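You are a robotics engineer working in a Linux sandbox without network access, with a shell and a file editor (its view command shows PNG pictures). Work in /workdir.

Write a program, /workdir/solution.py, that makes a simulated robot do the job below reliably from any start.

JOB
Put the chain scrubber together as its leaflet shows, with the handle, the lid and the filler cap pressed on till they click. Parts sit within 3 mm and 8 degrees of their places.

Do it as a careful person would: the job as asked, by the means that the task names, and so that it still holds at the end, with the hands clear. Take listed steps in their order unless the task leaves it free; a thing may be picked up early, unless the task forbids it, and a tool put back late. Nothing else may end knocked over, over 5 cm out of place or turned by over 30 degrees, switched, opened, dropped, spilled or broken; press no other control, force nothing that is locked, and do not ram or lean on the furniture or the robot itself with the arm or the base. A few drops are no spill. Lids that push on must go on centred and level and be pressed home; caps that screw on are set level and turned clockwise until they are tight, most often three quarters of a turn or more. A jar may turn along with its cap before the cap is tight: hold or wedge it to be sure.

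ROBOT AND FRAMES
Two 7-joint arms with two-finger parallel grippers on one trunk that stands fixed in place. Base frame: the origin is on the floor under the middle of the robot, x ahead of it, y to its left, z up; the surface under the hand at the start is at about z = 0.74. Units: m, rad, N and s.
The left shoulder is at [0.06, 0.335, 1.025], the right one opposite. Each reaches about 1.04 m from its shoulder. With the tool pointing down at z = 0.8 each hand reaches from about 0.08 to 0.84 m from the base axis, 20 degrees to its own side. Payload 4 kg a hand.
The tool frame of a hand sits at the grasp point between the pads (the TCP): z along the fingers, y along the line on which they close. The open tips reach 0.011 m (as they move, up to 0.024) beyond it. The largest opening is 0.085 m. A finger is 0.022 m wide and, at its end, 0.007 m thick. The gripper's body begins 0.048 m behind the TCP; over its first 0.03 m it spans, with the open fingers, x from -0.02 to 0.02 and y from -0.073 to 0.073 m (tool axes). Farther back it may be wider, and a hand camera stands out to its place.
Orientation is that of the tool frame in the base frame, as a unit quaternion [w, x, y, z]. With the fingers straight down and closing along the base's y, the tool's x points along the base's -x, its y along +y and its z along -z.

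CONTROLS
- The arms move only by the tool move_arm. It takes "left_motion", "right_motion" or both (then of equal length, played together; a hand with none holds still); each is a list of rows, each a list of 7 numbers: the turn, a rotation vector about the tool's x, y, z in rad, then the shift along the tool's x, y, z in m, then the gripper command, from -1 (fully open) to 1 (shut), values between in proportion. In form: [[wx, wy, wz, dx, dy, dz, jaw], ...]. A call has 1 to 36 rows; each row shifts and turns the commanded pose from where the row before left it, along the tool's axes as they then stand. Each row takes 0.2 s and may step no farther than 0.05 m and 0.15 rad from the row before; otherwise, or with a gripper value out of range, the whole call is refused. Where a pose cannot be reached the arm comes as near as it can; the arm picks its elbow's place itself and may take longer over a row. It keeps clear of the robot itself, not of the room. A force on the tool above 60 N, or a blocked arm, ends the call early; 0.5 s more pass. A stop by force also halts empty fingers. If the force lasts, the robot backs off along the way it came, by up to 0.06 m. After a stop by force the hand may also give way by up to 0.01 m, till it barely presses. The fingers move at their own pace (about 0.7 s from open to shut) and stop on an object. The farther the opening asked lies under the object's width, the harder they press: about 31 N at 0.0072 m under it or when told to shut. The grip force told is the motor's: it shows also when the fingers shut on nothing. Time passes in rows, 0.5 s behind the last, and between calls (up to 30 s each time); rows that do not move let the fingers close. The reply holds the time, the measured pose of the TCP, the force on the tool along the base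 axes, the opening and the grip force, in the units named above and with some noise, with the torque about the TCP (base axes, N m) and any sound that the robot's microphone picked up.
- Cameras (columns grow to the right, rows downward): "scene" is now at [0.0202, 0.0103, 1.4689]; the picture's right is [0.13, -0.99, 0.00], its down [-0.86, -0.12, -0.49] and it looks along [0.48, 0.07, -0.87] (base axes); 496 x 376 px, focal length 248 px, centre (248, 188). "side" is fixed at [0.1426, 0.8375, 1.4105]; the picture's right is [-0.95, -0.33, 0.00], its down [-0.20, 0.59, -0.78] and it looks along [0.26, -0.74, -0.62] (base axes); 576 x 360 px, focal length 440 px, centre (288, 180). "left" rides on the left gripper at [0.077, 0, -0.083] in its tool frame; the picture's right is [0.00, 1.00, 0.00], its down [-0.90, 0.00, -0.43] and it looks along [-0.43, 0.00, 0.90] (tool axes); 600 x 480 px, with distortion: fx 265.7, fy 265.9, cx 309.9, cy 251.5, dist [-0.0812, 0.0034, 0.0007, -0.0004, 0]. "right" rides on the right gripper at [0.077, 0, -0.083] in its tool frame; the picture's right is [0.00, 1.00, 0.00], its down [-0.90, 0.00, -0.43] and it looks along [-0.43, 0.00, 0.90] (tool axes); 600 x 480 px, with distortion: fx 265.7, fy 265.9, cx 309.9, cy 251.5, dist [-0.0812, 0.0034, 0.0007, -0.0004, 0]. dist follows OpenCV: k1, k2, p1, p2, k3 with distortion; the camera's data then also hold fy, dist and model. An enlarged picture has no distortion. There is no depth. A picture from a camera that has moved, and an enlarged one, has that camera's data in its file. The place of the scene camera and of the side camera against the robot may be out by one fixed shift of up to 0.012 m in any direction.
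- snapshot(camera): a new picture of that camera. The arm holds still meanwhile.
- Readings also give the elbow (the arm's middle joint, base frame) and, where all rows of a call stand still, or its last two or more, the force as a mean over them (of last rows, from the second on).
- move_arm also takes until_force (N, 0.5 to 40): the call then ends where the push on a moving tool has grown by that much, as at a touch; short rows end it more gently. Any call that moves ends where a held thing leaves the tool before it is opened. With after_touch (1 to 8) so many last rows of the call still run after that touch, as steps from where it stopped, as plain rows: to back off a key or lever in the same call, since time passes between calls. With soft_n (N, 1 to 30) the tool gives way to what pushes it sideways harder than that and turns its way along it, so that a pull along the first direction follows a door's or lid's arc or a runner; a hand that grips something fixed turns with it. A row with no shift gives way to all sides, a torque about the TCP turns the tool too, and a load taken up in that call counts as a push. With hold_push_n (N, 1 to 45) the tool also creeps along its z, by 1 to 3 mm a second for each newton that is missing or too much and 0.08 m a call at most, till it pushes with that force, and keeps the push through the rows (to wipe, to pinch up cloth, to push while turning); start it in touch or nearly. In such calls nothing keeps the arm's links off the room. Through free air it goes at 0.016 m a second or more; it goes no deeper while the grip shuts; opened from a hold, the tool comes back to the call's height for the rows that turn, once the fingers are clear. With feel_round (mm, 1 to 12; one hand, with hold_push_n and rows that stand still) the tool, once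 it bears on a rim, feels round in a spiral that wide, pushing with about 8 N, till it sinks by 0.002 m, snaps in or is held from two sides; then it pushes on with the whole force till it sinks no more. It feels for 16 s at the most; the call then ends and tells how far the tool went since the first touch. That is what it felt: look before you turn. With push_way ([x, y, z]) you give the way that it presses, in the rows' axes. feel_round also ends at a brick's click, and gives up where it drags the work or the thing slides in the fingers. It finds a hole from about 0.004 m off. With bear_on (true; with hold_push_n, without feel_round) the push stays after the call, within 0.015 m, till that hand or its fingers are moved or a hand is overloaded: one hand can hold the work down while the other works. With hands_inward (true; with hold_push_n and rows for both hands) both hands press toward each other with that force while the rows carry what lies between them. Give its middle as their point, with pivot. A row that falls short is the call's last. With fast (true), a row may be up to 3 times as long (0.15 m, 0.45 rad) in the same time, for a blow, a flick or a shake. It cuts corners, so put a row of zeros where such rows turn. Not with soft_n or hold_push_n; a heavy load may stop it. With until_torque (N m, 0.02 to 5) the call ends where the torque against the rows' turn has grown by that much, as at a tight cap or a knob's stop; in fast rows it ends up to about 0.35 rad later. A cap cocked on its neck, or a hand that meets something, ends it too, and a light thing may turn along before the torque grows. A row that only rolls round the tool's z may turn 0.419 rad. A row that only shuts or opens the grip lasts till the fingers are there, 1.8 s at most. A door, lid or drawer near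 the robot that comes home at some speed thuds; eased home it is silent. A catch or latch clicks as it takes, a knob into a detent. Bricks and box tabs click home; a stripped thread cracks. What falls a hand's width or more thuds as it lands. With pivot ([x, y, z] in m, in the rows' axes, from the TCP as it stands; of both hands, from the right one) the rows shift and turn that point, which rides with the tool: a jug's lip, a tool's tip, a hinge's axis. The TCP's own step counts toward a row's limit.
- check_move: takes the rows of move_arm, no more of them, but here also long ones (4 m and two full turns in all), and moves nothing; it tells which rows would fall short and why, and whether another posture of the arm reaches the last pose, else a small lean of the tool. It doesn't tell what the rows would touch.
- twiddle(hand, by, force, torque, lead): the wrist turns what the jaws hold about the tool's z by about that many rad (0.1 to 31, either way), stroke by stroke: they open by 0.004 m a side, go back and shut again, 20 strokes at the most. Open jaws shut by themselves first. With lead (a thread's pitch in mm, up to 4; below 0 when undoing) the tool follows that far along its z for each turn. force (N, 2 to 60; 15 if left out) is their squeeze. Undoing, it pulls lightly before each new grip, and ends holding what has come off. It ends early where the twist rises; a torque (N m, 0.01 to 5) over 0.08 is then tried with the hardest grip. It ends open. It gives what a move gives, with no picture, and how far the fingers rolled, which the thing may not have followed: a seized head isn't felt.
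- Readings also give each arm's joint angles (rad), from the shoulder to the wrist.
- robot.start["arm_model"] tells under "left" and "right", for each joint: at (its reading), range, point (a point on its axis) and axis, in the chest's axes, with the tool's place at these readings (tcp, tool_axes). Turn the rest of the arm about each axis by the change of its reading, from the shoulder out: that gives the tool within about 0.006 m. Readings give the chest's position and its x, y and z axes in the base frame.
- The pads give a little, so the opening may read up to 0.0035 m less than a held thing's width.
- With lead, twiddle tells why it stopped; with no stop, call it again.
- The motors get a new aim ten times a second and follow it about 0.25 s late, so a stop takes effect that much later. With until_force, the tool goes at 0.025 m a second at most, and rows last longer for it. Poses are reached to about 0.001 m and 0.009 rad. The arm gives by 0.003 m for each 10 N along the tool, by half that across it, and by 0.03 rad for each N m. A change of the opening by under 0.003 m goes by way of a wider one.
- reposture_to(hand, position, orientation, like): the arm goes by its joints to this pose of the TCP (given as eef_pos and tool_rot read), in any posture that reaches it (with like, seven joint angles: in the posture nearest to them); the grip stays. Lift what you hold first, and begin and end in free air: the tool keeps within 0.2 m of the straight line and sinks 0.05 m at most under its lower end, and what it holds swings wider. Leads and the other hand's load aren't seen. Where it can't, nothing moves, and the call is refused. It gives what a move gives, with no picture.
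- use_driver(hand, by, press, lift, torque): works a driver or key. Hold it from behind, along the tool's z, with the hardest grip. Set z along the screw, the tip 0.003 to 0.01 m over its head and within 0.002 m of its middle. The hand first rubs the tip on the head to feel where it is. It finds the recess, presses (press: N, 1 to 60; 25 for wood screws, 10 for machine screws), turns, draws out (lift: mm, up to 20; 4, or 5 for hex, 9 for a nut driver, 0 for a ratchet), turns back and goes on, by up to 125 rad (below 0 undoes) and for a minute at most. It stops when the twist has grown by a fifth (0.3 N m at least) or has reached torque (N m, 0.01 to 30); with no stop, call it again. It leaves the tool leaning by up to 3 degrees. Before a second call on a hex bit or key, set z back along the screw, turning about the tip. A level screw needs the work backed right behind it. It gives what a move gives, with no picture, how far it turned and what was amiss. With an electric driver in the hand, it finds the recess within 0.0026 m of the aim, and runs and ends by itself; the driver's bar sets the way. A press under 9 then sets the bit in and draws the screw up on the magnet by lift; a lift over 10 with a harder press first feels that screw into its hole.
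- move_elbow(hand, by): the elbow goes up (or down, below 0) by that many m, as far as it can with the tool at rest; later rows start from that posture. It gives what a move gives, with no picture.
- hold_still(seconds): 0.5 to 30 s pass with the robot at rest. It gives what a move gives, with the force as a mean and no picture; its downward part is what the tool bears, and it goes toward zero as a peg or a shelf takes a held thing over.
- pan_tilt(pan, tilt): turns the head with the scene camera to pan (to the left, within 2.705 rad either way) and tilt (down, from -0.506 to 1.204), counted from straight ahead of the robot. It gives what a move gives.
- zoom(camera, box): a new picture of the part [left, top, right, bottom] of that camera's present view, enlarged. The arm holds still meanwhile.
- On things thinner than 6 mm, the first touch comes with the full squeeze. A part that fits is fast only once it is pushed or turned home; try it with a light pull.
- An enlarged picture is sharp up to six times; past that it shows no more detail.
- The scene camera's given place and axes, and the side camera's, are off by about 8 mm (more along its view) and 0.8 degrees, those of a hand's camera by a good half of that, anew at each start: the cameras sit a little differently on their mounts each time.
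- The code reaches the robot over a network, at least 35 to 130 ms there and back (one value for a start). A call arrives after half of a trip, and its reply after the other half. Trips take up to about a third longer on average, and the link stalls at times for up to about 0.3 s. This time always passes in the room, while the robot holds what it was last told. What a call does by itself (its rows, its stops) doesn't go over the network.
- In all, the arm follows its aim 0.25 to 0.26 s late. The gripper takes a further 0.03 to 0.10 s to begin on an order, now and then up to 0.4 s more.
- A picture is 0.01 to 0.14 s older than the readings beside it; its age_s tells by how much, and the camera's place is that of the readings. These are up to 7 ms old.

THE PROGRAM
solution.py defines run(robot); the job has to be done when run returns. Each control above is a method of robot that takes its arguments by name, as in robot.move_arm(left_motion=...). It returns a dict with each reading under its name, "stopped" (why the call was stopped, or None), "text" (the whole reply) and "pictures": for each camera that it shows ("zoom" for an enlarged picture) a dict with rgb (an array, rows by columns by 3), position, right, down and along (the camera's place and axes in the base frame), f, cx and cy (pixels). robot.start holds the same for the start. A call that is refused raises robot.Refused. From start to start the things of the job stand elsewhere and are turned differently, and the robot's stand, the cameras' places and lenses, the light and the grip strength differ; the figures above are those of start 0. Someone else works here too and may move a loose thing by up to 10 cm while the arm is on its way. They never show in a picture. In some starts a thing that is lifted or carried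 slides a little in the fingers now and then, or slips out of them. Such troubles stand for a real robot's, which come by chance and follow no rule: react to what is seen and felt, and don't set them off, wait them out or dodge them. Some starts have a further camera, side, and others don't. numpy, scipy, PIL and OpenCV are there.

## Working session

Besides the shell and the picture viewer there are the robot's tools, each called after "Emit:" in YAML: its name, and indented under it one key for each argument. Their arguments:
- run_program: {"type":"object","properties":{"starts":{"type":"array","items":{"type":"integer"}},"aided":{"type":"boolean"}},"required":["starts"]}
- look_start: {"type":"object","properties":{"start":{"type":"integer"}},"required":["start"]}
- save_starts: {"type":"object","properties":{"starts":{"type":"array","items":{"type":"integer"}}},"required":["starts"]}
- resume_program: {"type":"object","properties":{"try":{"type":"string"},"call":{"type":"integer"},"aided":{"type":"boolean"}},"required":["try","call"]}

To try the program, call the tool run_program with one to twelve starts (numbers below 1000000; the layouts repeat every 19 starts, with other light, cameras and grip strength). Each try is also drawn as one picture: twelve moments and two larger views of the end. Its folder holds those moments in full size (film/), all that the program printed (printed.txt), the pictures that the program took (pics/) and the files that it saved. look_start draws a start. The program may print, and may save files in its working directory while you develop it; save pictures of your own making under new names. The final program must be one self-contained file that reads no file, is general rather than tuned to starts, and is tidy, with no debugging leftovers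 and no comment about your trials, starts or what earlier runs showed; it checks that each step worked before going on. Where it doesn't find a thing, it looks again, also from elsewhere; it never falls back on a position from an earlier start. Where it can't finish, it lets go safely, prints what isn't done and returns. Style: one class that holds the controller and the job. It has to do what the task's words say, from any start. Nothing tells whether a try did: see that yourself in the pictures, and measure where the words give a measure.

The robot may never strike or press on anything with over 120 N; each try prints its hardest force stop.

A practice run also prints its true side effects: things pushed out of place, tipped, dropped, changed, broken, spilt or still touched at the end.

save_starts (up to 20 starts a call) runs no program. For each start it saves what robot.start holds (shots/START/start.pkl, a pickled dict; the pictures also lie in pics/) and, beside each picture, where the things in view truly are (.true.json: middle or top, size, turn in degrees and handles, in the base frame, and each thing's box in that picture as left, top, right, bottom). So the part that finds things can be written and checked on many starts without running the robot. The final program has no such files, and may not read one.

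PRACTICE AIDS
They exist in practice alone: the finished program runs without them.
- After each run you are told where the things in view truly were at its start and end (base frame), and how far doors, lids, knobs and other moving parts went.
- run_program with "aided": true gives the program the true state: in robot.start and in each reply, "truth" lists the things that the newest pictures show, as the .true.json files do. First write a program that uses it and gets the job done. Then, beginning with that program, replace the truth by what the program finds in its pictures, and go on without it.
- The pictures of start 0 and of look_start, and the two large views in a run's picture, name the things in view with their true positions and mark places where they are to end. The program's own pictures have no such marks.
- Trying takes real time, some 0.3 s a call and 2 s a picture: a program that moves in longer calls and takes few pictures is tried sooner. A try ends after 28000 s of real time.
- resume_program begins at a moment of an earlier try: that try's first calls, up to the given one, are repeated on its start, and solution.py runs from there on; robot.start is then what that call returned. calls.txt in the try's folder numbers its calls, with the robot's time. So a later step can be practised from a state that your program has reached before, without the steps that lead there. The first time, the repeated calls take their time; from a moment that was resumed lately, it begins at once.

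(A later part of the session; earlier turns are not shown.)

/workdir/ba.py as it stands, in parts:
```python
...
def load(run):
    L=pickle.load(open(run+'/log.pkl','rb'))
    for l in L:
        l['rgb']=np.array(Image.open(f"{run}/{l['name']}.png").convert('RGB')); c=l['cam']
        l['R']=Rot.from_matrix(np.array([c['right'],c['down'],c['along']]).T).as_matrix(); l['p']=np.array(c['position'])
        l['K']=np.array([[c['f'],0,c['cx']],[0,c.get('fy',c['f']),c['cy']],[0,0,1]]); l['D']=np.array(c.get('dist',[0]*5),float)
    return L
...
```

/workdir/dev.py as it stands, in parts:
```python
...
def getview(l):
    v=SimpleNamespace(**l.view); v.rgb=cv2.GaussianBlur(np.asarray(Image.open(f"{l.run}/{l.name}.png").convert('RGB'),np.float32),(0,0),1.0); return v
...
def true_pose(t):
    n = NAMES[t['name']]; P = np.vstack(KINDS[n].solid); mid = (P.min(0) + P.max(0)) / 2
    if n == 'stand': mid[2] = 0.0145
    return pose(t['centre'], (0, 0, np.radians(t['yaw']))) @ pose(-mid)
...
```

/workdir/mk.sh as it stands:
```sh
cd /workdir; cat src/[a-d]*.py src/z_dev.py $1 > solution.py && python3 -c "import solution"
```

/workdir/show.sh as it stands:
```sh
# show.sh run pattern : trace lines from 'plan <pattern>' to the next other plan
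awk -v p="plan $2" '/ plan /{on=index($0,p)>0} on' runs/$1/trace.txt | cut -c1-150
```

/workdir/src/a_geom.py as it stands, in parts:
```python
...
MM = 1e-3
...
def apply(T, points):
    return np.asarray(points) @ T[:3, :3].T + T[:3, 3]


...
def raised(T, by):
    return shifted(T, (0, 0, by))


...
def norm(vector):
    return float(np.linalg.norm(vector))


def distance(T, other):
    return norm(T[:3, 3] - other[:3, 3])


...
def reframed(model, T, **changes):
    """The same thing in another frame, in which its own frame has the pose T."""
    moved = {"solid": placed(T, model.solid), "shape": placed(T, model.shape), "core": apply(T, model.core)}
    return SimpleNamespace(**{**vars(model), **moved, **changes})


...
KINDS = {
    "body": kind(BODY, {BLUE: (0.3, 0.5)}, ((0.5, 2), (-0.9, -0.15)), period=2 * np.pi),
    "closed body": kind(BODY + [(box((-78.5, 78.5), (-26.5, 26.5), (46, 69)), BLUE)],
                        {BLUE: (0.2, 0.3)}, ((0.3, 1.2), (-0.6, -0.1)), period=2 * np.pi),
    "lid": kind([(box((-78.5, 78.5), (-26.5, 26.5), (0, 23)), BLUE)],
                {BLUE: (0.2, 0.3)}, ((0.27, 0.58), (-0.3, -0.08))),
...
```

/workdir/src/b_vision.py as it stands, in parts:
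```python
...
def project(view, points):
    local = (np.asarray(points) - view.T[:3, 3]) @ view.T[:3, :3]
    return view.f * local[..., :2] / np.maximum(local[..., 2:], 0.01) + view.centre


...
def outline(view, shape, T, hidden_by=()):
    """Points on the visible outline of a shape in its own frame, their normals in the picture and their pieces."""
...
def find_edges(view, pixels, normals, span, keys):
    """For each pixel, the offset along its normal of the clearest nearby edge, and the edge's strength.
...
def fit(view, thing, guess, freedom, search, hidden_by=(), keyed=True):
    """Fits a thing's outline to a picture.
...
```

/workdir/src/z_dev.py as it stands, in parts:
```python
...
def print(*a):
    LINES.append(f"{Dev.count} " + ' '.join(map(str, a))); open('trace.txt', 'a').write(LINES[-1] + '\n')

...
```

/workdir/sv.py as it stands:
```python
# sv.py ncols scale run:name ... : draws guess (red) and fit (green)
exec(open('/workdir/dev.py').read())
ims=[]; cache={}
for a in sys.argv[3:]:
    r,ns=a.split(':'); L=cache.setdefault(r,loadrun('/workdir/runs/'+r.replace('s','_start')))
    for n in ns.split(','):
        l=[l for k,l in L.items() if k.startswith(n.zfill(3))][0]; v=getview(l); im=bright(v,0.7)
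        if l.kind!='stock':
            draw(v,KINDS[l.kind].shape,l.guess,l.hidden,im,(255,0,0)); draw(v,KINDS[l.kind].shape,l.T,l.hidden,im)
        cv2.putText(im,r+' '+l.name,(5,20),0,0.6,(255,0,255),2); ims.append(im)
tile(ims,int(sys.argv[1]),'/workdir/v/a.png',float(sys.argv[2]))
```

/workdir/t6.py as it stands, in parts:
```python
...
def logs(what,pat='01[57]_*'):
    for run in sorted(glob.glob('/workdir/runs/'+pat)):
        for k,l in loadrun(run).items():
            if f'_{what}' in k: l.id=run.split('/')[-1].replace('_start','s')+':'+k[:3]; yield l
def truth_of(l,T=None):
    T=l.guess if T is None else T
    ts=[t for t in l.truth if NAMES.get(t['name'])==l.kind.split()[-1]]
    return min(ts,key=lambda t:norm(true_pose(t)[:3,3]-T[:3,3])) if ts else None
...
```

View /workdir/v/a.png

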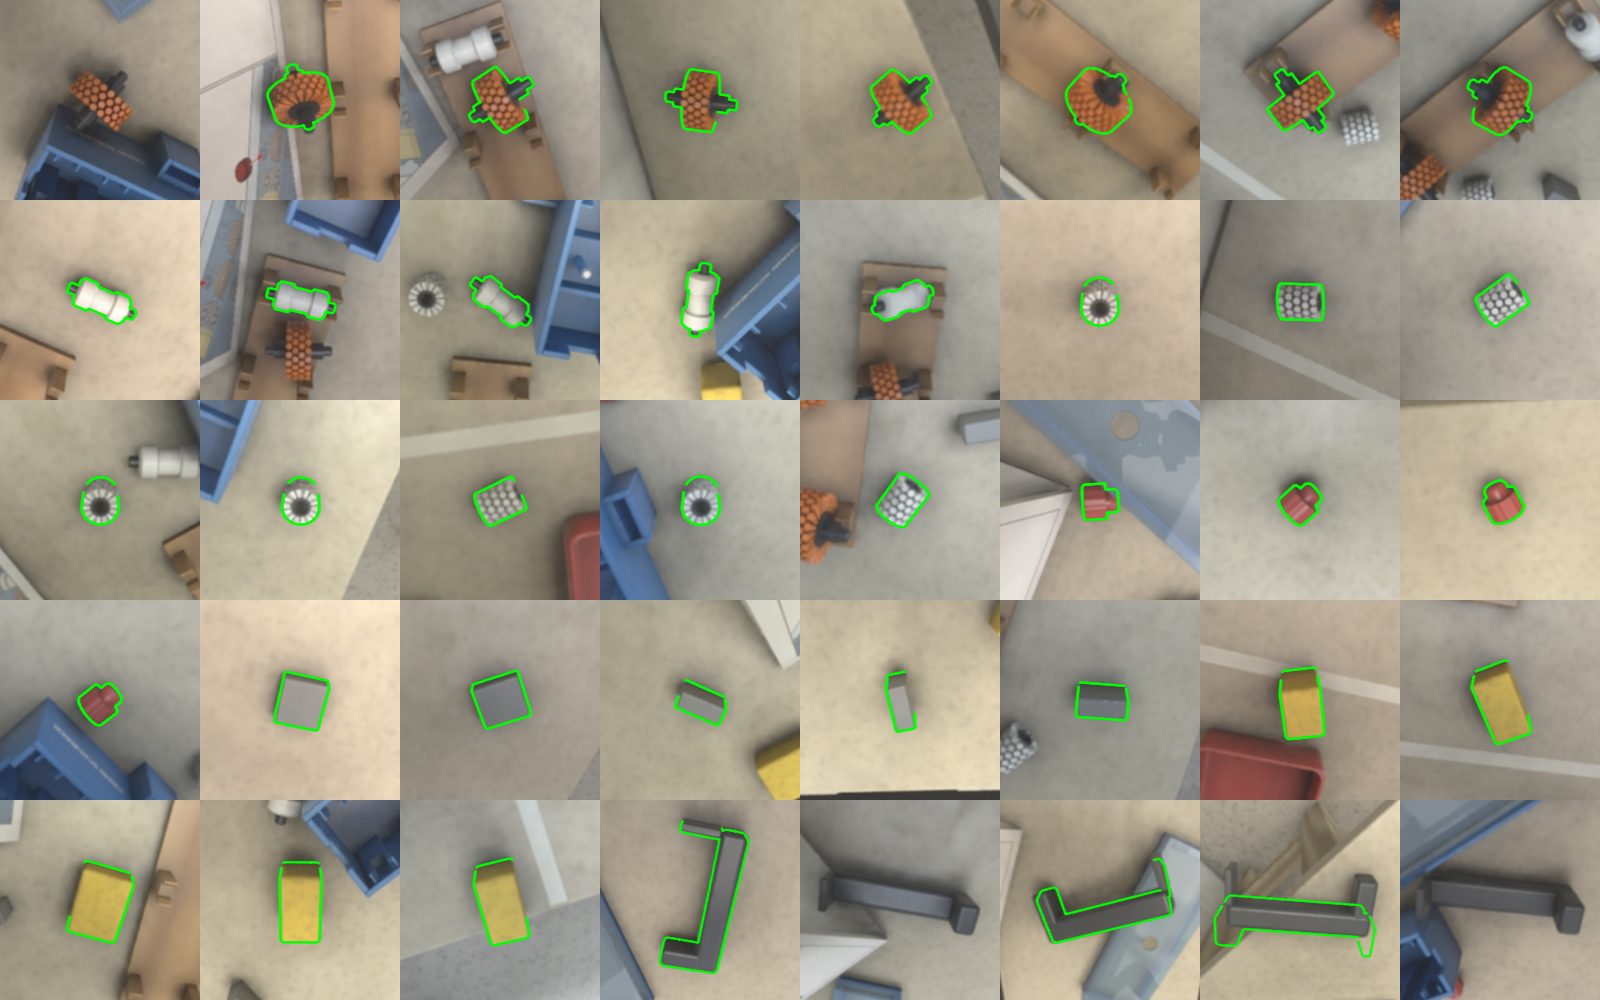

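```bash
cd /workdir; sh mk.sh
```

```text
(no output)
```

Emit:
run_program:
  starts: [2,3,5,8,10,12]
  aided: true

```text
start 2: the program ran to its end; ended at 548 s after 360 calls; force stops 0; side effects: none; picture: runs/021_start2/film.png
truly, at the start (base frame, m): scrubber body middle [0.415, 0.078, 0.766], turned -70.0 degrees; brush wheel middle [0.456, 0.351, 0.765], turned -93.0 degrees; brush wheel middle [0.453, 0.283, 0.765], turned -93.0 degrees; guide roller middle [0.45, 0.225, 0.765], turned -93.0 degrees; side brush middle [0.341, 0.296, 0.75], turned -125.0 degrees; side brush middle [0.362, -0.061, 0.75], turned 166.0 degrees; wiper pad middle [0.369, 0.228, 0.754], turned -115.0 degrees; swarf magnet middle [0.53, 0.299, 0.751], turned 96.0 degrees; scrubber handle middle [0.531, -0.277, 0.76], turned -150.0 degrees; scrubber lid middle [0.43, -0.14, 0.751], turned -83.0 degrees; filler cap middle [0.32, -0.164, 0.748], turned -38.0 degrees; leaflet middle [0.596, 0.036, 0.873], turned -89.0 degrees; brush stand middle [0.453, 0.292, 0.754], turned -93.0 degrees; scrap tray middle [0.383, 0.515, 0.754], turned -90.0 degrees; new gear middle [0.433, 0.605, 0.746], turned -90.0 degrees; leaflet middle [0.593, 0.72, 0.873], turned -90.0 degrees
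truly, at the end (base frame, m): scrubber body middle [0.416, 0.081, 0.766], turned -69.0 degrees; brush wheel middle [0.426, 0.048, 0.771], turned -69.0 degrees; brush wheel middle [0.413, 0.083, 0.771], turned -68.0 degrees; guide roller middle [0.436, 0.021, 0.778], turned -69.0 degrees; side brush middle [0.392, 0.109, 0.776], turned -157.0 degrees; side brush middle [0.411, 0.117, 0.776], turned -171.0 degrees; wiper pad middle [0.391, 0.137, 0.776], turned -69.0 degrees; swarf magnet middle [0.445, 0.091, 0.755], turned -68.0 degrees; scrubber handle middle [0.343, 0.053, 0.773], turned -69.0 degrees; scrubber lid middle [0.414, 0.08, 0.798], turned -69.0 degrees; filler cap middle [0.414, 0.08, 0.812], turned -17.0 degrees; new gear middle [0.433, 0.605, 0.746], turned -90.0 degrees; scrap tray middle [0.383, 0.515, 0.754], turned -90.0 degrees; leaflet middle [0.593, 0.72, 0.873], turned -90.0 degrees
steps 10
223 TROUBLE the fingers met something on their way to the magnet

start 3: the program ran to its end; ended at 522 s after 331 calls; force stops 0; side effects: none; picture: runs/021_start3/film.png
truly, at the start (base frame, m): scrubber body middle [0.285, -0.088, 0.766], turned -34.0 degrees; brush wheel middle [0.37, 0.205, 0.765], turned -80.0 degrees; brush wheel middle [0.382, 0.138, 0.765], turned -80.0 degrees; guide roller middle [0.392, 0.081, 0.765], turned -80.0 degrees; side brush middle [0.23, 0.103, 0.75], turned -7.0 degrees; side brush middle [0.406, -0.042, 0.75], turned 111.0 degrees; wiper pad middle [0.316, 0.029, 0.754], turned 70.0 degrees; swarf magnet middle [0.45, 0.274, 0.751], turned -54.0 degrees; scrubber handle middle [0.3, -0.387, 0.76], turned -137.0 degrees; scrubber lid middle [0.39, -0.284, 0.751], turned 93.0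 degrees; filler cap middle [0.402, -0.096, 0.748], turned 148.0 degrees; leaflet middle [0.542, -0.054, 0.873], turned -91.0 degrees; brush stand middle [0.38, 0.147, 0.754], turned -80.0 degrees; scrap tray middle [0.333, 0.415, 0.754], turned -90.0 degrees
truly, at the end (base frame, m): scrubber body middle [0.286, -0.09, 0.766], turned -34.0 degrees; brush wheel middle [0.313, -0.112, 0.771], turned -34.0 degrees; brush wheel middle [0.282, -0.091, 0.771], turned -34.0 degrees; guide roller middle [0.336, -0.127, 0.778], turned -34.0 degrees; side brush middle [0.26, -0.065, 0.776], turned -11.0 degrees; side brush middle [0.25, -0.081, 0.776], turned 99.0 degrees; wiper pad middle [0.233, -0.059, 0.776], turned 147.0 degrees; swarf magnet middle [0.302, -0.066, 0.755], turned -34.0 degrees; scrubber handle middle [0.242, -0.156, 0.773], turned -34.0 degrees; scrubber lid middle [0.284, -0.092, 0.798], turned 146.0 degrees; filler cap middle [0.284, -0.092, 0.812], turned 145.0 degrees; leaflet middle [0.543, 0.62, 0.873], turned -90.0 degrees; new gear middle [0.383, 0.505, 0.746], turned -90.0 degrees; scrap tray middle [0.333, 0.415, 0.754], turned -90.0 degrees
steps 10

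start 5: the program ran to its end; ended at 522 s after 356 calls; force stops 0; side effects: none; picture: runs/021_start5/film.png
truly, at the start (base frame, m): scrubber body middle [0.463, -0.047, 0.766], turned 120.0 degrees; brush wheel middle [0.475, 0.257, 0.765], turned -93.0 degrees; brush wheel middle [0.472, 0.189, 0.765], turned -93.0 degrees; guide roller middle [0.469, 0.131, 0.765], turned -93.0 degrees; side brush middle [0.424, 0.072, 0.75], turned -158.0 degrees; side brush middle [0.469, -0.194, 0.75], turned 9.0 degrees; wiper pad middle [0.542, 0.288, 0.754], turned -115.0 degrees; swarf magnet middle [0.623, 0.209, 0.751], turned -99.0 degrees; scrubber handle middle [0.44, -0.333, 0.76], turned -32.0 degrees; scrubber lid middle [0.537, -0.264, 0.751], turned -90.0 degrees; filler cap middle [0.442, -0.246, 0.748], turned -67.0 degrees; brush stand middle [0.472, 0.197, 0.754], turned -93.0 degrees; leaflet middle [0.685, -0.09, 0.873], turned -88.0 degrees; scrap tray middle [0.483, 0.415, 0.754], turned -90.0 degrees; new gear middle [0.533, 0.505, 0.746], turned -90.0 degrees
truly, at the end (base frame, m): scrubber body middle [0.463, -0.048, 0.766], turned 121.0 degrees; brush wheel middle [0.467, -0.05, 0.771], turned -59.0 degrees; brush wheel middle [0.447, -0.017, 0.771], turned -59.0 degrees; guide roller middle [0.433, 0.007, 0.778], turned -59.0 degrees; side brush middle [0.474, -0.082, 0.776], turned -163.0 degrees; side brush middle [0.492, -0.072, 0.776], turned 20.0 degrees; wiper pad middle [0.496, -0.098, 0.776], turned 121.0 degrees; swarf magnet middle [0.436, -0.064, 0.755], turned -59.0 degrees; scrubber handle middle [0.53, -0.008, 0.773], turned 120.0 degrees; scrubber lid middle [0.465, -0.047, 0.798], turned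 -59.0 degrees; filler cap middle [0.465, -0.047, 0.812], turned -34.0 degrees; new gear middle [0.533, 0.505, 0.746], turned -90.0 degrees; scrap tray middle [0.483, 0.415, 0.754], turned -90.0 degrees; leaflet middle [0.693, 0.62, 0.873], turned -90.0 degrees
steps 10

start 8: the program ran to its end; ended at 540 s after 362 calls; force stops 0; side effects: none; picture: runs/021_start8/film.png
truly, at the start (base frame, m): scrubber body middle [0.303, 0.125, 0.766], turned 170.0 degrees; brush wheel middle [0.396, 0.412, 0.765], turned -92.0 degrees; brush wheel middle [0.394, 0.344, 0.765], turned -92.0 degrees; guide roller middle [0.392, 0.286, 0.765], turned -92.0 degrees; side brush middle [0.308, 0.516, 0.75], turned -94.0 degrees; side brush middle [0.247, 0.375, 0.75], turned -43.0 degrees; wiper pad middle [0.316, 0.225, 0.754], turned -94.0 degrees; swarf magnet middle [0.372, 0.207, 0.751], turned -89.0 degrees; scrubber handle middle [0.43, -0.155, 0.76], turned 60.0 degrees; scrubber lid middle [0.313, -0.023, 0.751], turned -61.0 degrees; filler cap middle [0.348, -0.187, 0.748], turned 44.0 degrees; leaflet middle [0.538, 0.175, 0.873], turned -90.0 degrees; brush stand middle [0.394, 0.353, 0.754], turned -92.0 degrees; scrap tray middle [0.333, 0.615, 0.754], turned -90.0 degrees; leaflet middle [0.543, 0.82, 0.873], turned -90.0 degrees; new gear middle [0.383, 0.705, 0.746], turned -90.0 degrees
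truly, at the end (base frame, m): scrubber body middle [0.301, 0.124, 0.766], turned 170.0 degrees; brush wheel middle [0.267, 0.132, 0.771], turned 171.0 degrees; brush wheel middle [0.305, 0.125, 0.771], turned 170.0 degrees; guide roller middle [0.241, 0.137, 0.778], turned 170.0 degrees; side brush middle [0.335, 0.11, 0.776], turned -155.0 degrees; side brush middle [0.338, 0.129, 0.776], turned -78.0 degrees; wiper pad middle [0.361, 0.115, 0.776], turned 170.0 degrees; swarf magnet middle [0.297, 0.094, 0.755], turned 170.0 degrees; scrubber handle middle [0.315, 0.201, 0.773], turned 170.0 degrees; scrubber lid middle [0.302, 0.126, 0.798], turned -10.0 degrees; filler cap middle [0.302, 0.126, 0.812], turned 94.0 degrees; scrap tray middle [0.333, 0.615, 0.754], turned -90.0 degrees; new gear middle [0.383, 0.705, 0.746], turned -90.0 degrees; leaflet middle [0.543, 0.82, 0.873], turned -90.0 degrees; brush stand middle [0.394, 0.352, 0.754], turned -92.0 degrees
steps 10

start 10: the program ran to its end; ended at 530 s after 356 calls; force stops 0; side effects: none; picture: runs/021_start10/film.png
truly, at the start (base frame, m): scrubber body middle [0.326, -0.014, 0.766], turned -68.0 degrees; brush wheel middle [0.432, 0.408, 0.765], turned -91.0 degrees; brush wheel middle [0.431, 0.34, 0.765], turned -91.0 degrees; guide roller middle [0.43, 0.282, 0.765], turned -91.0 degrees; side brush middle [0.512, 0.428, 0.75], turned -76.0 degrees; side brush middle [0.304, 0.391, 0.75], turned 146.0 degrees; wiper pad middle [0.33, 0.158, 0.754], turned 161.0 degrees; swarf magnet middle [0.276, 0.121, 0.751], turned -91.0 degrees; scrubber handle middle [0.406, -0.249, 0.76], turned -124.0 degrees; scrubber lid middle [0.433, -0.095, 0.751], turned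 -90.0 degrees; filler cap middle [0.331, -0.174, 0.748], turned 115.0 degrees; leaflet middle [0.581, 0.147, 0.873], turned -92.0 degrees; brush stand middle [0.431, 0.348, 0.754], turned -91.0 degrees; scrap tray middle [0.383, 0.565, 0.754], turned -90.0 degrees; new gear middle [0.433, 0.655, 0.746], turned -90.0 degrees
truly, at the end (base frame, m): scrubber body middle [0.327, -0.014, 0.766], turned -68.0 degrees; brush wheel middle [0.337, -0.047, 0.771], turned -68.0 degrees; brush wheel middle [0.323, -0.012, 0.771], turned -68.0 degrees; guide roller middle [0.348, -0.073, 0.778], turned -68.0 degrees; side brush middle [0.32, 0.022, 0.776], turned -153.0 degrees; side brush middle [0.302, 0.014, 0.776], turned 87.0 degrees; wiper pad middle [0.302, 0.042, 0.776], turned 114.0 degrees; swarf magnet middle [0.354, -0.003, 0.755], turned 113.0 degrees; scrubber handle middle [0.254, -0.044, 0.773], turned -68.0 degrees; scrubber lid middle [0.324, -0.015, 0.798], turned -68.0 degrees; filler cap middle [0.324, -0.015, 0.812], turned 138.0 degrees; scrap tray middle [0.383, 0.565, 0.754], turned -90.0 degrees; new gear middle [0.433, 0.655, 0.746], turned -90.0 degrees; leaflet middle [0.594, 0.77, 0.873], turned -90.0 degrees; brush stand middle [0.431, 0.348, 0.754], turned -91.0 degrees
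steps 10
253 STOP stopped in row 6 (right hand): the held thing left the tool; the commanded pose is now the measured one
253 TROUBLE the right hand did not arrive (stopped in row 6 (right hand): the held thing left the tool; the commanded pose is now

start 12: the program ran to its end; ended at 609 s after 414 calls; force stops 0; side effects: none; picture: runs/021_start12/film.png
truly, at the start (base frame, m): scrubber body middle [0.371, 0.023, 0.766], turned -174.0 degrees; brush wheel middle [0.373, 0.245, 0.765], turned -61.0 degrees; brush wheel middle [0.406, 0.186, 0.765], turned -61.0 degrees; guide roller middle [0.434, 0.135, 0.765], turned -61.0 degrees; side brush middle [0.39, 0.337, 0.75], turned -112.0 degrees; side brush middle [0.296, 0.404, 0.75], turned 91.0 degrees; wiper pad middle [0.563, 0.307, 0.754], turned -7.0 degrees; swarf magnet middle [0.312, 0.139, 0.751], turned 97.0 degrees; scrubber handle middle [0.348, -0.194, 0.76], turned 57.0 degrees; scrubber lid middle [0.366, -0.088, 0.751], turned 179.0 degrees; filler cap middle [0.273, -0.176, 0.748], turned 38.0 degrees; leaflet middle [0.596, 0.061, 0.873], turned -90.0 degrees; scrap tray middle [0.383, 0.565, 0.754], turned -90.0 degrees; brush stand middle [0.402, 0.193, 0.754], turned -61.0 degrees; new gear middle [0.433, 0.655, 0.746], turned -90.0 degrees; leaflet middle [0.594, 0.77, 0.873], turned -90.0 degrees
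truly, at the end (base frame, m): scrubber body middle [0.373, 0.025, 0.766], turned -173.0 degrees; brush wheel middle [0.375, 0.028, 0.771], turned 7.0 degrees; brush wheel middle [0.339, 0.023, 0.771], turned 7.0 degrees; guide roller middle [0.312, 0.02, 0.778], turned -173.0 degrees; side brush middle [0.406, 0.041, 0.776], turned -170.0 degrees; side brush middle [0.408, 0.022, 0.776], turned 32.0 degrees; wiper pad middle [0.433, 0.036, 0.776], turned -173.0 degrees; swarf magnet middle [0.376, -0.004, 0.755], turned 7.0 degrees; scrubber handle middle [0.363, 0.103, 0.773], turned -173.0 degrees; scrubber lid middle [0.373, 0.028, 0.798], turned -173.0 degrees; filler cap middle [0.373, 0.028, 0.812], turned 76.0 degrees; scrap tray middle [0.383, 0.565, 0.754], turned -90.0 degrees; new gear middle [0.433, 0.655, 0.746], turned -90.0 degrees; leaflet middle [0.594, 0.77, 0.873], turned -90.0 degrees
steps 10
258 TROUBLE the magnet is not in its seat
275 TROUBLE the magnet is not where it was
```

```bash
cd /workdir; cp -r src src_021; sh show.sh 021_start2 magnet; echo; sh show.sh 021_start10 magnet; sh show.sh 021_start10 handle | head -20; echo; sh show.sh 021_start12 magnet
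```

```text
217 plan magnet 127.04 left 0.0 [0.529 0.299]
219 measure magnet q0.71 d[1.1 0.7 0. ] | [-0.2  0.5 -0. ] 0.1 tilt 0
221 measure magnet q0.74 d[ 0.  -0.1  0. ] | [-0.1  0.4 -0. ] 0.2 tilt 0
223 TROUBLE the fingers met something on their way to the magnet
234 stock body 0.94 | [0.  0.4 0. ] 0.1 tilt 0; magnet 0.90 | [-1.2 -0.3  0. ] -0.3 tilt 0; handle 0.89 | [-0.1 -0.6  0.3] -0.3 tilt 0; lid 0.91 | [ 0
234 plan magnet 24.81 left 0.23 [0.529 0.299]
236 measure magnet q0.96 d[1.1 0.8 0. ] | [-0.1  0.5  0. ] 0.1 tilt 0
238 measure magnet q0.71 d[0.2 0.  0. ] | [0.1 0.5 0. ] 0.2 tilt 0
243   gripped d [ 0.3  0.2 -0.2] F [0.1, 0.2, -0.4] gap 0.0238 q2,3,7 [0.66, -0.045, -0.522] (-0.22) t 362.7
245 held magnet q1.00 d[ 0.   0.1 -0.5] | [-0.3  0.1  0.1] 0.3 tilt 0
247 measure body q0.96 d[-0.3 -0.1  0. ] | [-0.3  0.4  0. ] 0.2 tilt 0
248 held magnet q1.00 d[ 0.1  0.1 -0.1] | [ 0.4  0.3 -0.5] 0.1 tilt 0
252   lowered False d [ 0.4 -0.3  6.2] F [0.1, 0.2, -0.2] gap 0.0238 q2,3,7 [1.063, -0.993, 1.721] (2.35) t 377.6
256 measure body q0.92 d[-0.3  0.1  0. ] | [-0.6  0.5  0. ] 0.2 tilt 0
260   pressed magnet False d [ 0.1  0.  -0.5] F [-0.6, -0.5, 1.4] gap 0.0 q2,3,7 [0.922, -0.92, 1.466] (2.23) t 389.5

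211 plan magnet 2.3 left 0.0 [0.275 0.122]
213 measure magnet q0.76 d[ 0.5 -1.3  0. ] | [-0.1  0.2  0. ] -0.2 tilt 0
215 measure magnet q0.83 d[-0.3  0.3  0. ] | [-0.3  0.5  0. ] -0.1 tilt 0
220   gripped d [ 0.  -0.  -0.1] F [0.0, -0.2, -0.2] gap 0.0239 q2,3,7 [0.555, -0.124, -1.023] (-0.77) t 338.2
222 held magnet q1.00 d[ 0.1  0.  -0.2] | [-0.7 -0.   0.3] -0.3 tilt 0
224 measure body q0.95 d[-0.4 -0.1  0. ] | [ 0.1 -0.3  0. ] 0.0 tilt 0
225 held magnet q1.00 d[ 0.  -0.2 -2.7] | [ 0.1  0.3 -0.5] 0.1 tilt 0
229   lowered False d [-0.1 -0.9  6.5] F [-0.5, 0.2, -0.2] gap 0.0239 q2,3,7 [0.853, -0.777, 1.211] (1.91) t 352.5
233 measure body q0.90 d[-0.1 -0.2  0. ] | [-0.  -0.5  0. ] 0.0 tilt 0
237   pressed magnet False d [-0.1  0.1 -0.6] F [-0.1, -0.3, 0.0] gap 0.0 q2,3,7 [0.836, -0.778, 1.227] (1.91) t 363.5
238 plan handle 0.77 right 0.0 [ 0.406 -0.249]
241 measure handle q0.95 d[0.5 0.4 0. ] | [ 0.5 -0.3  0.2] -0.4 tilt 0
243 ends handle q0.62 d[-0.4 -0.   0. ] q0.57 d[ 0.9 -0.9  0. ] | [ 0.2 -0.3  0.2] -0.6 tilt 0
243 plan handle 0.07 right 0.0 [ 0.406 -0.249]
245 measure handle q1.00 d[0.5 0.1 0. ] | [ 0.6 -0.2  0.2] -0.4 tilt 0
247 measure handle q0.95 d[-0.4  0.   0. ] | [ 0.3 -0.2  0.2] -0.4 tilt 0
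252   gripped d [ 1.4 -0.2 -0. ] F [-0.1, -0.7, 0.1] gap 0.02 q2,3,7 [0.602, -0.171, -0.944] (-0.77) t 388.8
253 STOP stopped in row 6 (right hand): the held thing left the tool; the commanded pose is now the measured one
253 TROUBLE the right hand did not arrive (stopped in row 6 (right hand): the held thing left the tool; the commanded pose is now the measured one)
264 stock body 0.82 | [-0.  -0.5  0. ] 0.0 tilt 0; handle 0.90 | [-0.7 -0.7  0.2] 0.1 tilt 0; lid 0.90 | [0.3 0.2 0.5] -0.2 tilt 0; cap 0.75 | [-0.7  
264 plan handle 0.77 right 0.0 [ 0.406 -0.249]
266 measure handle q1.00 d[0.5 0.4 0. ] | [-0.2 -0.3  0.2] 0.0 tilt 0
268 ends handle q0.64 d[-0.  -0.1  0. ] q0.59 d[ 1.2 -0.9  0. ] | [-0.2 -0.4  0.2] -0.1 tilt 0
268 plan handle 0.07 right 0.0 [ 0.406 -0.249]
270 measure handle q1.00 d[0.3 0.  0. ] | [ 0.1 -0.4  0.2] 0.0 tilt 0
272 measure handle q0.95 d[-0.3  0.4  0. ] | [-0.2  0.   0.2] 0.0 tilt 0
277   gripped d [ 0.5 -0.1  0.1] F [0.3, 0.1, -0.4] gap 0.0199 q2,3,7 [0.597, -0.157, -0.948] (-0.78) t 416.6
279 held handle q0.99 d[0.  0.1 0.8] | [0.1 0.1 0.3] 0.2 tilt 0
281 measure body q0.90 d[0.1 0.1 0. ] | [ 0.1 -0.4  0. ] 0.1 tilt 0
282 held handle q0.92 d[-0.2 -0.1 -0.8] | [ 0.2  0.  -0.2] -0.2 tilt 0

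216 plan magnet 0.42 left 0.0 [0.312 0.139]
218 measure magnet q0.72 d[0.9 0.2 0. ] | [0.6 0.  0. ] -0.5 tilt 0
220 measure magnet q0.74 d[-0.3 -0.1  0. ] | [ 0.3 -0.1  0. ] -0.4 tilt 0
225   gripped d [ 0.2 -0.3  0.3] F [0.0, -0.5, 0.2] gap 0.024 q2,3,7 [0.581, -0.157, -1.025] (-0.76) t 338.6
227 held magnet q1.00 d[ 0.1  0.  -0.3] | [0.2 0.  0.1] -0.5 tilt 0
229 measure body q0.99 d[-0.1  0.5  0. ] | [ 0.2 -0.1  0. ] -0.1 tilt 0
230 held magnet q1.00 d[ 0.  -0.2  0.3] | [0.  0.6 0.1] 0.1 tilt 0
234   lowered True d [ 1.   0.3 12.1] F [-0.3, 0.0, 0.0] gap 0.024 q2,3,7 [0.799, -0.569, 0.11] (0.61) t 351.1
237 measure body q0.99 d[-0.  -0.1  0. ] | [ 0.2 -0.2  0. ] -0.2 tilt 0
238 held magnet q0.89 d[ -0.3  -0.1 -12. ] | [ -0.2   0.2 -12.2] 0.1 tilt 0
242   lowered False d [0.5 0.7 6. ] F [0.4, -0.5, -0.6] gap 0.024 q2,3,7 [0.784, -0.562, 0.129] (0.61) t 361.3
246 measure body q0.98 d[ 0.1 -0.1  0. ] | [ 0.3 -0.4  0. ] -0.2 tilt 0
250   pressed magnet False d [-0.2 -0.8 -4.5] F [-0.7, 0.5, 0.4] gap 0.0 q2,3,7 [0.796, -0.559, 0.113] (0.61) t 373.1
253 measure body q0.98 d[ 0.1 -0.2  0. ] | [ 0.4 -0.6  0. ] -0.1 tilt 0
257   pressed magnet False d [-0.2 -0.8 -4.5] F [-0.4, -0.5, 1.5] gap 0.0001 q2,3,7 [0.794, -0.546, 0.131] (0.61) t 383.0
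258 TROUBLE the magnet is not in its seat
269 stock body 0.78 | [ 0.4 -0.6  0. ] -0.1 tilt 0; magnet 0.64 | [137.9 592.3   0. ] 7.3 tilt 180; handle 0.91 | [ 0.3 -0.3  0.2] -0.2 tilt 0; lid 0.
269 plan magnet 23.34 left -0.23 [0.508 0.564]
271 measure magnet q0.32 d[-0.7 -0.1  0. ] | [137.2 592.2   0. ] 6.8 tilt 180
272 sight magnet q0.53 d[ 4.3 -0.4  0. ] [ 0.09 -0.03] | [142.1 591.9   0. ] 5.5 tilt 180
272 plan magnet 21.08 left -0.23 [0.512 0.564]
274 measure magnet q0.41 d[-0.1  0.4  0. ] | [142.1 592.3   0. ] 6.9 tilt 180
275 sight magnet | [142.1 591.9   0. ] 5.5 tilt 180
275 TROUBLE the magnet is not where it was
286 stock body 0.78 | [ 0.4 -0.6  0. ] -0.1 tilt 0; magnet 0.57 | [0.7 1.4 0. ] -6.2 tilt 180; handle 0.92 | [ 0.3 -0.3  0.2] -0.2 tilt 0; lid 0.89 | 
286 plan magnet 131.62 left -0.23 [ 0.371 -0.027]
288 measure magnet q0.63 d[-0.3 -1.6  0. ] | [ 0.4 -0.1  0. ] -0.2 tilt 180
290 measure magnet q0.58 d[-0.  -0.3  0. ] | [ 0.4 -0.4  0. ] -0.5 tilt 180
295   gripped d [ 0.4 -0.3 -0.1] F [-0.1, 0.2, 0.2] gap 0.0239 q2,3,7 [0.951, -0.593, 0.209] (0.72) t 428.4
297 held magnet q0.96 d[-0.  -0.2  0.9] | [ 0.5 -1.   1.2] -0.4 tilt 180
299 measure body q0.98 d[-0.1  0.6  0. ] | [0.3 0.  0. ] -0.2 tilt 0
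300 held magnet q0.99 d[-0.1  0.1 -0.3] | [ 0.1 -0.5  0.6] -0.0 tilt 180
304   lowered True d [ 0.4 -0.  12.6] F [-0.3, -0.2, 0.7] gap 0.0239 q2,3,7 [0.909, -0.559, 0.089] (0.53) t 439.1
307 measure body q0.96 d[-0.2 -0.4  0. ] | [ 0.1 -0.4  0. ] -0.3 tilt 0
308 held magnet q1.00 d[-0.   0.1 -0.1] | [-0.1 -1.3  0.4] -0.0 tilt 180
312   lowered False d [-0.2 -0.3  5.7] F [0.3, -0.7, 0.8] gap 0.0239 q2,3,7 [0.92, -0.552, 0.084] (0.53) t 449.3
316 measure body q0.99 d[-0.4  0.2  0. ] | [-0.3 -0.2  0. ] -0.2 tilt 0
320   pressed magnet False d [-0.1 -0.3 -0.5] F [0.0, 0.2, 1.5] gap 0.0002 q2,3,7 [0.796, -0.59, 0.106] (0.62) t 460.6
```

```bash
cd /workdir && python3 sv.py 3 0.8 021s12:230,238,246 && sed -n 225,252p runs/021_start12/calls.txt | cut -c1-200
```

```text
225 338.6 s move_arm
226 340.4 s move_arm
227 340.5 s zoom
228 344.9 s move_arm
229 345.0 s zoom
230 345.2 s zoom
231 346.9 s move_arm
232 348.4 s move_arm
233 349.9 s move_arm
234 351.1 s move_arm
235 352.7 s move_arm
236 354.9 s move_arm
237 355.0 s zoom
238 355.3 s zoom
239 356.9 s move_arm
240 358.5 s move_arm
241 359.9 s move_arm
242 361.3 s move_arm
243 362.3 s move_arm
244 363.9 s move_arm
245 365.7 s move_arm
246 365.8 s zoom
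247 367.8 s move_arm
248 369.4 s move_arm
249 371.0 s move_arm
250 373.1 s move_arm
251 374.5 s move_arm
252 376.3 s move_arm
```

View /workdir/v/a.png

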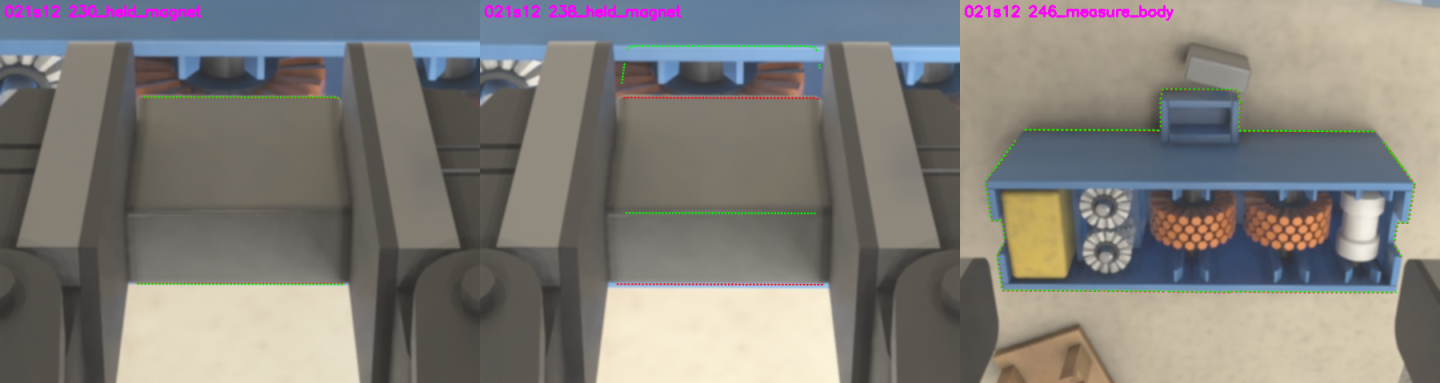

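```bash
cd /workdir; cat > t10.py <<'E'
exec(open('/workdir/t6.py').read())
def scan(v,name,T):
    m=KINDS[name]; out=[]
    S=np.arange(-0.002,0.0151,0.00025)
    for s in S:
        Ts=raised(T,-s); P,N,_=outline(v,m.shape,Ts,v.covers)
        if len(P)<12: out.append(0); continue
        sc=v.f/norm(Ts[:3,3]-v.T[:3,3]); tol=TOL*MM*sc
        o,st=find_edges(v,project(v,apply(Ts,P)),N,tol,np.zeros((len(P),3)))
        out.append((np.clip(st/0.04,0,1)*np.exp(-0.5*(o/tol)**2)).mean())
    return S,np.array(out)
TOL=float(sys.argv[1]); R=defaultdict(list); prev=None
for l in logs('held',sys.argv[2]):
    t=truth_of(l)
    if not t: continue
    v=getview(l); Tt=true_pose(t); true=(l.guess[2,3]-Tt[2,3])/MM
    S,q=scan(v,l.kind,l.guess); S=S/MM; near=abs(S-true)<1.5; far=abs(S-true)>3
    if not near.any(): continue
    k=(q-0.01*abs(S)).argmax()
    R[l.kind].append((q[near].max(),q[far].max(),q[near].max()-q[far].max(),S[k]-true))
    if abs(true)>2 or abs(S[k]-true)>1.5: print(l.id,l.kind,'true',round(true,1),'est',S[k].round(1),np.round(R[l.kind][-1][:2],2),'first' if prev!=l.kind else '')
    prev=l.kind
for k,r in R.items():
    r=np.array(r); print(k,len(r),'true q min/med',r[:,0].min().round(2),np.median(r[:,0]).round(2),'false max',r[:,1].max().round(2),'margin',r[:,2].min().round(2),'err',r[:,3].min().round(1),r[:,3].max().round(1))
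E
time python3 t10.py 0.6 '0[12][178]_*'
```

```text
Traceback (most recent call last):
  File "/workdir/t10.py", line 13, in <module>
    for l in logs('held',sys.argv[2]):
             ~~~~^^^^^^^^^^^^^^^^^^^^
  File "<string>", line 5, in logs
  File "<string>", line 33, in loadrun
FileNotFoundError: [Errno 2] No such file or directory: '/workdir/runs/011_start1/log.pkl'

real	0m0.390s
user	0m0.498s
sys	0m0.055s
```

```bash
cd /workdir && sed -i "s#for run in sorted(glob.glob('/workdir/runs/'+pat)):#for run in sorted(r for p in pat.split(',') for r in glob.glob('/workdir/runs/'+(p if '_' in p else p+'_*'))):#" t6.py; time python3 t10.py 0.6 017,018,021
```

```text
017s0:244 handle true -0.4 est 7.0 [0.47 0.57] first
017s0:247 handle true -1.9 est 0.0 [0.86 0.86] 
017s0:255 handle true -2.3 est -0.2 [0.81 0.8 ] 
017s2:239 magnet true -2.1 est -1.5 [0.95 0.36] 
017s2:247 magnet true -2.3 est -1.5 [0.96 0.48] 
017s3:250 lid true -0.4 est 1.5 [0.82 0.6 ] first
017s4:080 brush true 0.5 est -1.0 [0.92 0.8 ] first
017s5:256 handle true -0.1 est 2.0 [0.77 0.78] first
017s5:259 handle true -0.8 est 0.7 [0.88 0.86] 
017s7:081 brush true 0.4 est -1.2 [0.89 0.79] first
018s10:171 wheel true 4.3 est 3.8 [0.92 0.84] 
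018s14:254 handle true -1.1 est 0.5 [0.87 0.82] 
018s15:272 handle true -1.9 est 0.3 [0.87 0.88] 
018s16:275 handle true -0.3 est 6.2 [0.39 0.62] first
018s16:278 handle true -1.8 est -0.2 [0.86 0.8 ] 
018s9:269 handle true -0.7 est 1.0 [0.88 0.81] first
018s9:300 lid true 4.6 est 4.5 [0.78 0.4 ] 
021s10:141 wheel true 5.1 est 4.0 [0.89 0.8 ] 
021s10:225 magnet true 2.2 est 2.8 [0.99 0.55] 
021s2:085 brush true 0.4 est -1.2 [0.92 0.84] first
021s5:278 handle true -0.4 est 1.3 [0.9  0.82] first
021s5:281 handle true -2.0 est 0.5 [0.83 0.85] 
021s8:137 brush true 0.3 est -1.2 [0.91 0.84] 
021s8:288 handle true -1.9 est 0.0 [0.88 0.85] 
pad 44 true q min/med 0.9 0.98 false max 0.79 margin 0.19 err -0.7 0.8
brush 85 true q min/med 0.88 0.93 false max 0.86 margin 0.04 err -1.6 0.8
wheel 82 true q min/med 0.79 0.89 false max 0.86 margin 0.05 err -1.1 0.7
roller 38 true q min/med 0.87 0.97 false max 0.76 margin 0.22 err -0.9 0.6
magnet 56 true q min/med 0.93 0.99 false max 0.96 margin 0.04 err -1.4 1.1
handle 31 true q min/med 0.39 0.88 false max 0.88 margin -0.24 err -1.3 7.4
lid 32 true q min/med 0.64 0.89 false max 0.75 margin 0.17 err -0.5 1.9
cap 30 true q min/med 0.88 0.91 false max 0.6 margin 0.33 err -0.9 0.6
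real	0m36.512s
user	0m36.342s
sys	0m0.162s
```

```bash
cd /workdir && python3 sv.py 4 0.65 017s0:244,247 018s16:275,278
```

```text
(no output)
```

View /workdir/v/a.png

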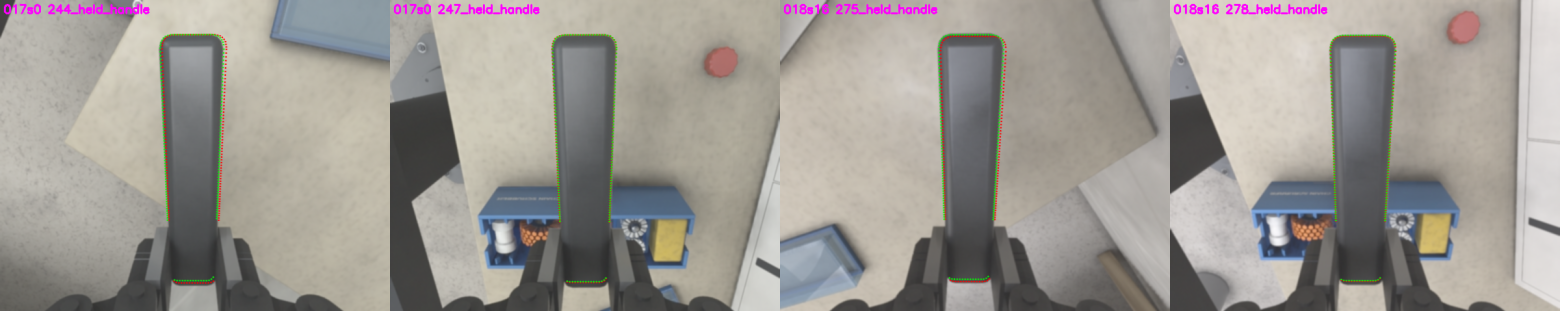

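```bash
cd /workdir && cat > t10.py <<'E'
exec(open('/workdir/t6.py').read())
R=defaultdict(list)
for l in logs('held',sys.argv[1]):
    t=truth_of(l)
    if not t or l.kind not in sys.argv[2:]: continue
    v=getview(l); Tt=true_pose(t); true=(l.guess[2,3]-Tt[2,3])/MM
    m=reframed(KINDS[l.kind],l.in_hand)
    fs=[fit(v,m,raised(v.carrier,-s),(0,0.001,0.002,0,0,0),0.001,v.covers,keyed=False) for s in np.arange(0,0.015,0.002)]
    err=np.array([((f.T@l.in_hand)[2,3]-Tt[2,3])/MM for f in fs]); sc=np.array([f.quality-15*distance(f.T,v.carrier) for f in fs]); k=sc.argmax()
    near=abs(err)<2.5
    R[l.kind].append((fs[k].quality,sc[near].max(initial=0)-sc[abs(err)>4].max(initial=0),err[k]))
    if l.id=='021s12:238' or abs(err[k])>2 or true>2: print(l.id,l.kind,round(true,1),err.round(1),sc.round(2))
for k,r in R.items():
    r=np.array(r); print(k,len(r),'q min',r[:,0].min().round(2),'margin',np.sort(r[:,1])[:3].round(2),'err',r[:,2].min().round(1),r[:,2].max().round(1))
E
(python3 t10.py 017,018,021 magnet handle lid cap > v/1.txt & python3 t10.py 017,018,021 pad brush wheel roller; wait; cat v/1.txt)
```

```text
018s10:171 wheel 4.3 [  3.4   0.6   0.5   0.5  -4.6  -4.7  -7.6 -10. ] [0.71 0.86 0.85 0.85 0.31 0.31 0.2  0.17]
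021s10:141 wheel 5.1 [ 6.2  1.1  1.1  1.1 -2.2 -4.9 -7.1 -7.6] [0.53 0.85 0.83 0.83 0.4  0.29 0.44 0.38]
pad 44 q min 0.98 margin [0.48 0.49 0.55] err -0.7 0.8
brush 85 q min 0.8 margin [0.08 0.13 0.13] err -1.0 1.2
wheel 82 q min 0.68 margin [0.13 0.22 0.27] err -0.8 1.1
roller 38 q min 0.89 margin [0.48 0.54 0.55] err -0.7 0.8
017s0:244 handle -0.4 [ -1.2  -1.6  -2.   -6.   -8.2  -9.6 -10.1 -17.6] [0.86 0.86 0.88 0.35 0.38 0.38 0.35 0.53]
017s0:247 handle -1.9 [ -2.2  -2.5  -2.9  -3.3  -3.6  -8.8  -9.2 -15.9] [0.88 0.89 0.88 0.85 0.81 0.64 0.62 0.08]
017s0:255 handle -2.3 [ -1.8  -2.1  -2.3  -2.7  -3.2 -11.5 -14.8 -16.8] [0.89 0.91 0.9  0.89 0.88 0.24 0.15 0.12]
018s14:254 handle -1.1 [ -1.6  -1.8  -2.   -2.3  -2.6  -9.2  -9.6 -10.1] [0.87 0.88 0.88 0.8  0.79 0.58 0.58 0.58]
018s15:272 handle -1.9 [ -2.2  -2.3  -2.4  -2.4  -2.6 -11.2 -12.5 -18.2] [0.89 0.89 0.88 0.88 0.88 0.23 0.18 0.39]
018s9:300 lid 4.6 [ 4.2 -0.3 -0.4 -0.4 -0.6 -5.  -7.1 -9.6] [ 0.38  0.65  0.65  0.65  0.65  0.21  0.35 -0.19]
021s10:225 magnet 2.2 [  2.3  -0.6  -0.6  -3.5  -5.5  -7.9 -11.  -12. ] [ 0.03  0.96  0.96  0.06  0.04 -0.01  0.3   0.28]
021s12:238 magnet -0.1 [  0.4  -0.4  -3.9  -6.5  -8.2  -8.3 -12.1 -12.1] [0.54 1.   0.2  0.04 0.36 0.36 0.69 0.7 ]
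021s5:281 handle -2.0 [ -2.3  -2.5  -2.6  -2.6  -9.3  -9.5  -9.7 -15.8] [0.85 0.84 0.85 0.84 0.63 0.63 0.63 0.18]
021s8:288 handle -1.9 [-2.1 -2.3 -2.5 -2.7 -8.4 -8.6 -8.9 -9.3] [0.86 0.86 0.86 0.87 0.7  0.7  0.69 0.62]
magnet 56 q min 0.95 margin [0.2  0.21 0.23] err -1.7 1.3
handle 31 q min 0.76 margin [0.08 0.16 0.21] err -2.7 1.3
lid 32 q min 0.71 margin [0.1  0.17 0.19] err -1.6 0.5
cap 30 q min 0.9 margin [0.65 0.73 0.79] err -0.6 0.9
```

```bash
cd /workdir && python3 - <<'E'
import pickle, numpy as np
s=pickle.load(open('shots/0/start.pkl','rb'))
print([k for k in s])
for h in ('left','right'):
    m=s['arm_model'][h]
    print(h, {k:v for k,v in m.items() if k!='joints'} if isinstance(m,dict) else '')
    for j in m['joints']: print(j)
E
grep -h "gripped\|lowered" runs/021_*/trace.txt | awk '{print $(NF-5),$(NF-4),$(NF-3),$(NF-2)}' | awk 'NR%9==0' | tr '\n' ';'; grep -n "check_move" -r x*.py exlib.py | head -3; grep -rh -m2 "fall short\|reach" runs/00*/printed.txt | head -5
```

```text
['stopped', 'text', 'time_s', 'left_eef_pos', 'left_tool_rot', 'left_ft_force', 'left_wrist_torque', 'left_finger_gap', 'left_gripper_force', 'left_joint angles', 'left_elbow', 'right_eef_pos', 'right_tool_rot', 'right_ft_force', 'right_wrist_torque', 'right_finger_gap', 'right_gripper_force', 'right_joint angles', 'right_elbow', 'chest position', 'chest axes', 'head pan, tilt', 'pictures', 'arm_model']
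left {'at': [0.09076, 0.53494, 0.7484, 1.42785, -0.36617, 1.32087, -2.46406], 'range': [[-3.05433, 3.05433], [-2.19911, 2.19911], [-3.05433, 3.05433], [0.03491, 2.53073], [-3.05433, 3.05433], [-2.04204, 2.04204], [-3.05433, 3.05433]], 'point': [[0.06, 0.33, -0.1284], [0.0605, 0.3354, 0.0], [0.1679, 0.332, 0.181], [0.278, 0.3173, 0.3598], [0.4386, 0.4389, 0.306], [0.5187, 0.5032, 0.2798], [0.5188, 0.503, 0.1124]], 'axis': [[0.0, 0.0, -1.0], [0.0906, 0.9959, 0.0], [0.5078, -0.0462, 0.8603], [-0.5166, 0.7828, 0.3469], [0.7548, 0.6076, -0.2472], [-0.6271, 0.7789, 0.0], [0.0001, 0.0001, -1.0]], 'slides': [False, False, False, False, False, False, False], 'tcp': [0.5188, 0.503, -0.0297], 'tool_axes': [[-1.0, -0.0003, -0.0001], [-0.0003, 1.0, 0.0001], [0.0001, 0.0001, -1.0]]}
[0.679, -0.648, 1.136] (1.78);[0.822, -0.635, 0.354] (0.99);[0.579, -0.106, -0.679] (-0.52);[0.799, -0.569, 0.11] (0.61);[0.944, -0.497, -2.079] (-1.70);[0.719, -0.696, 0.824] (1.50);[0.787, -0.394, -0.852] (-0.54);[0.925, -0.674, 1.229] (1.79);[0.716, 0.232, -1.772] (-2.01);[1.058, -0.768, 1.435] (1.84);[0.745, -0.237, 0.157] (0.32);[0.702, 0.257, -1.431] (-1.64);[0.513, -0.377, -1.358] (-1.02);[1.258, -0.812, 1.922] (2.21);x1.py:12:    r = robot.check_move(right_motion=[[0, 0, 0, -0.1, 0.33, 0.15, -1]]); P({k: v for k, v in r.items() if k != 'pictures'})
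x1.py:13:    r = robot.check_move(right_motion=[[0, 0, 0, 0, 0, 0.1, -1]]); P({k: v for k, v in r.items() if k != 'pictures'})Traceback (most recent call last):
  File "<stdin>", line 7, in <module>
KeyError: 'joints'
```

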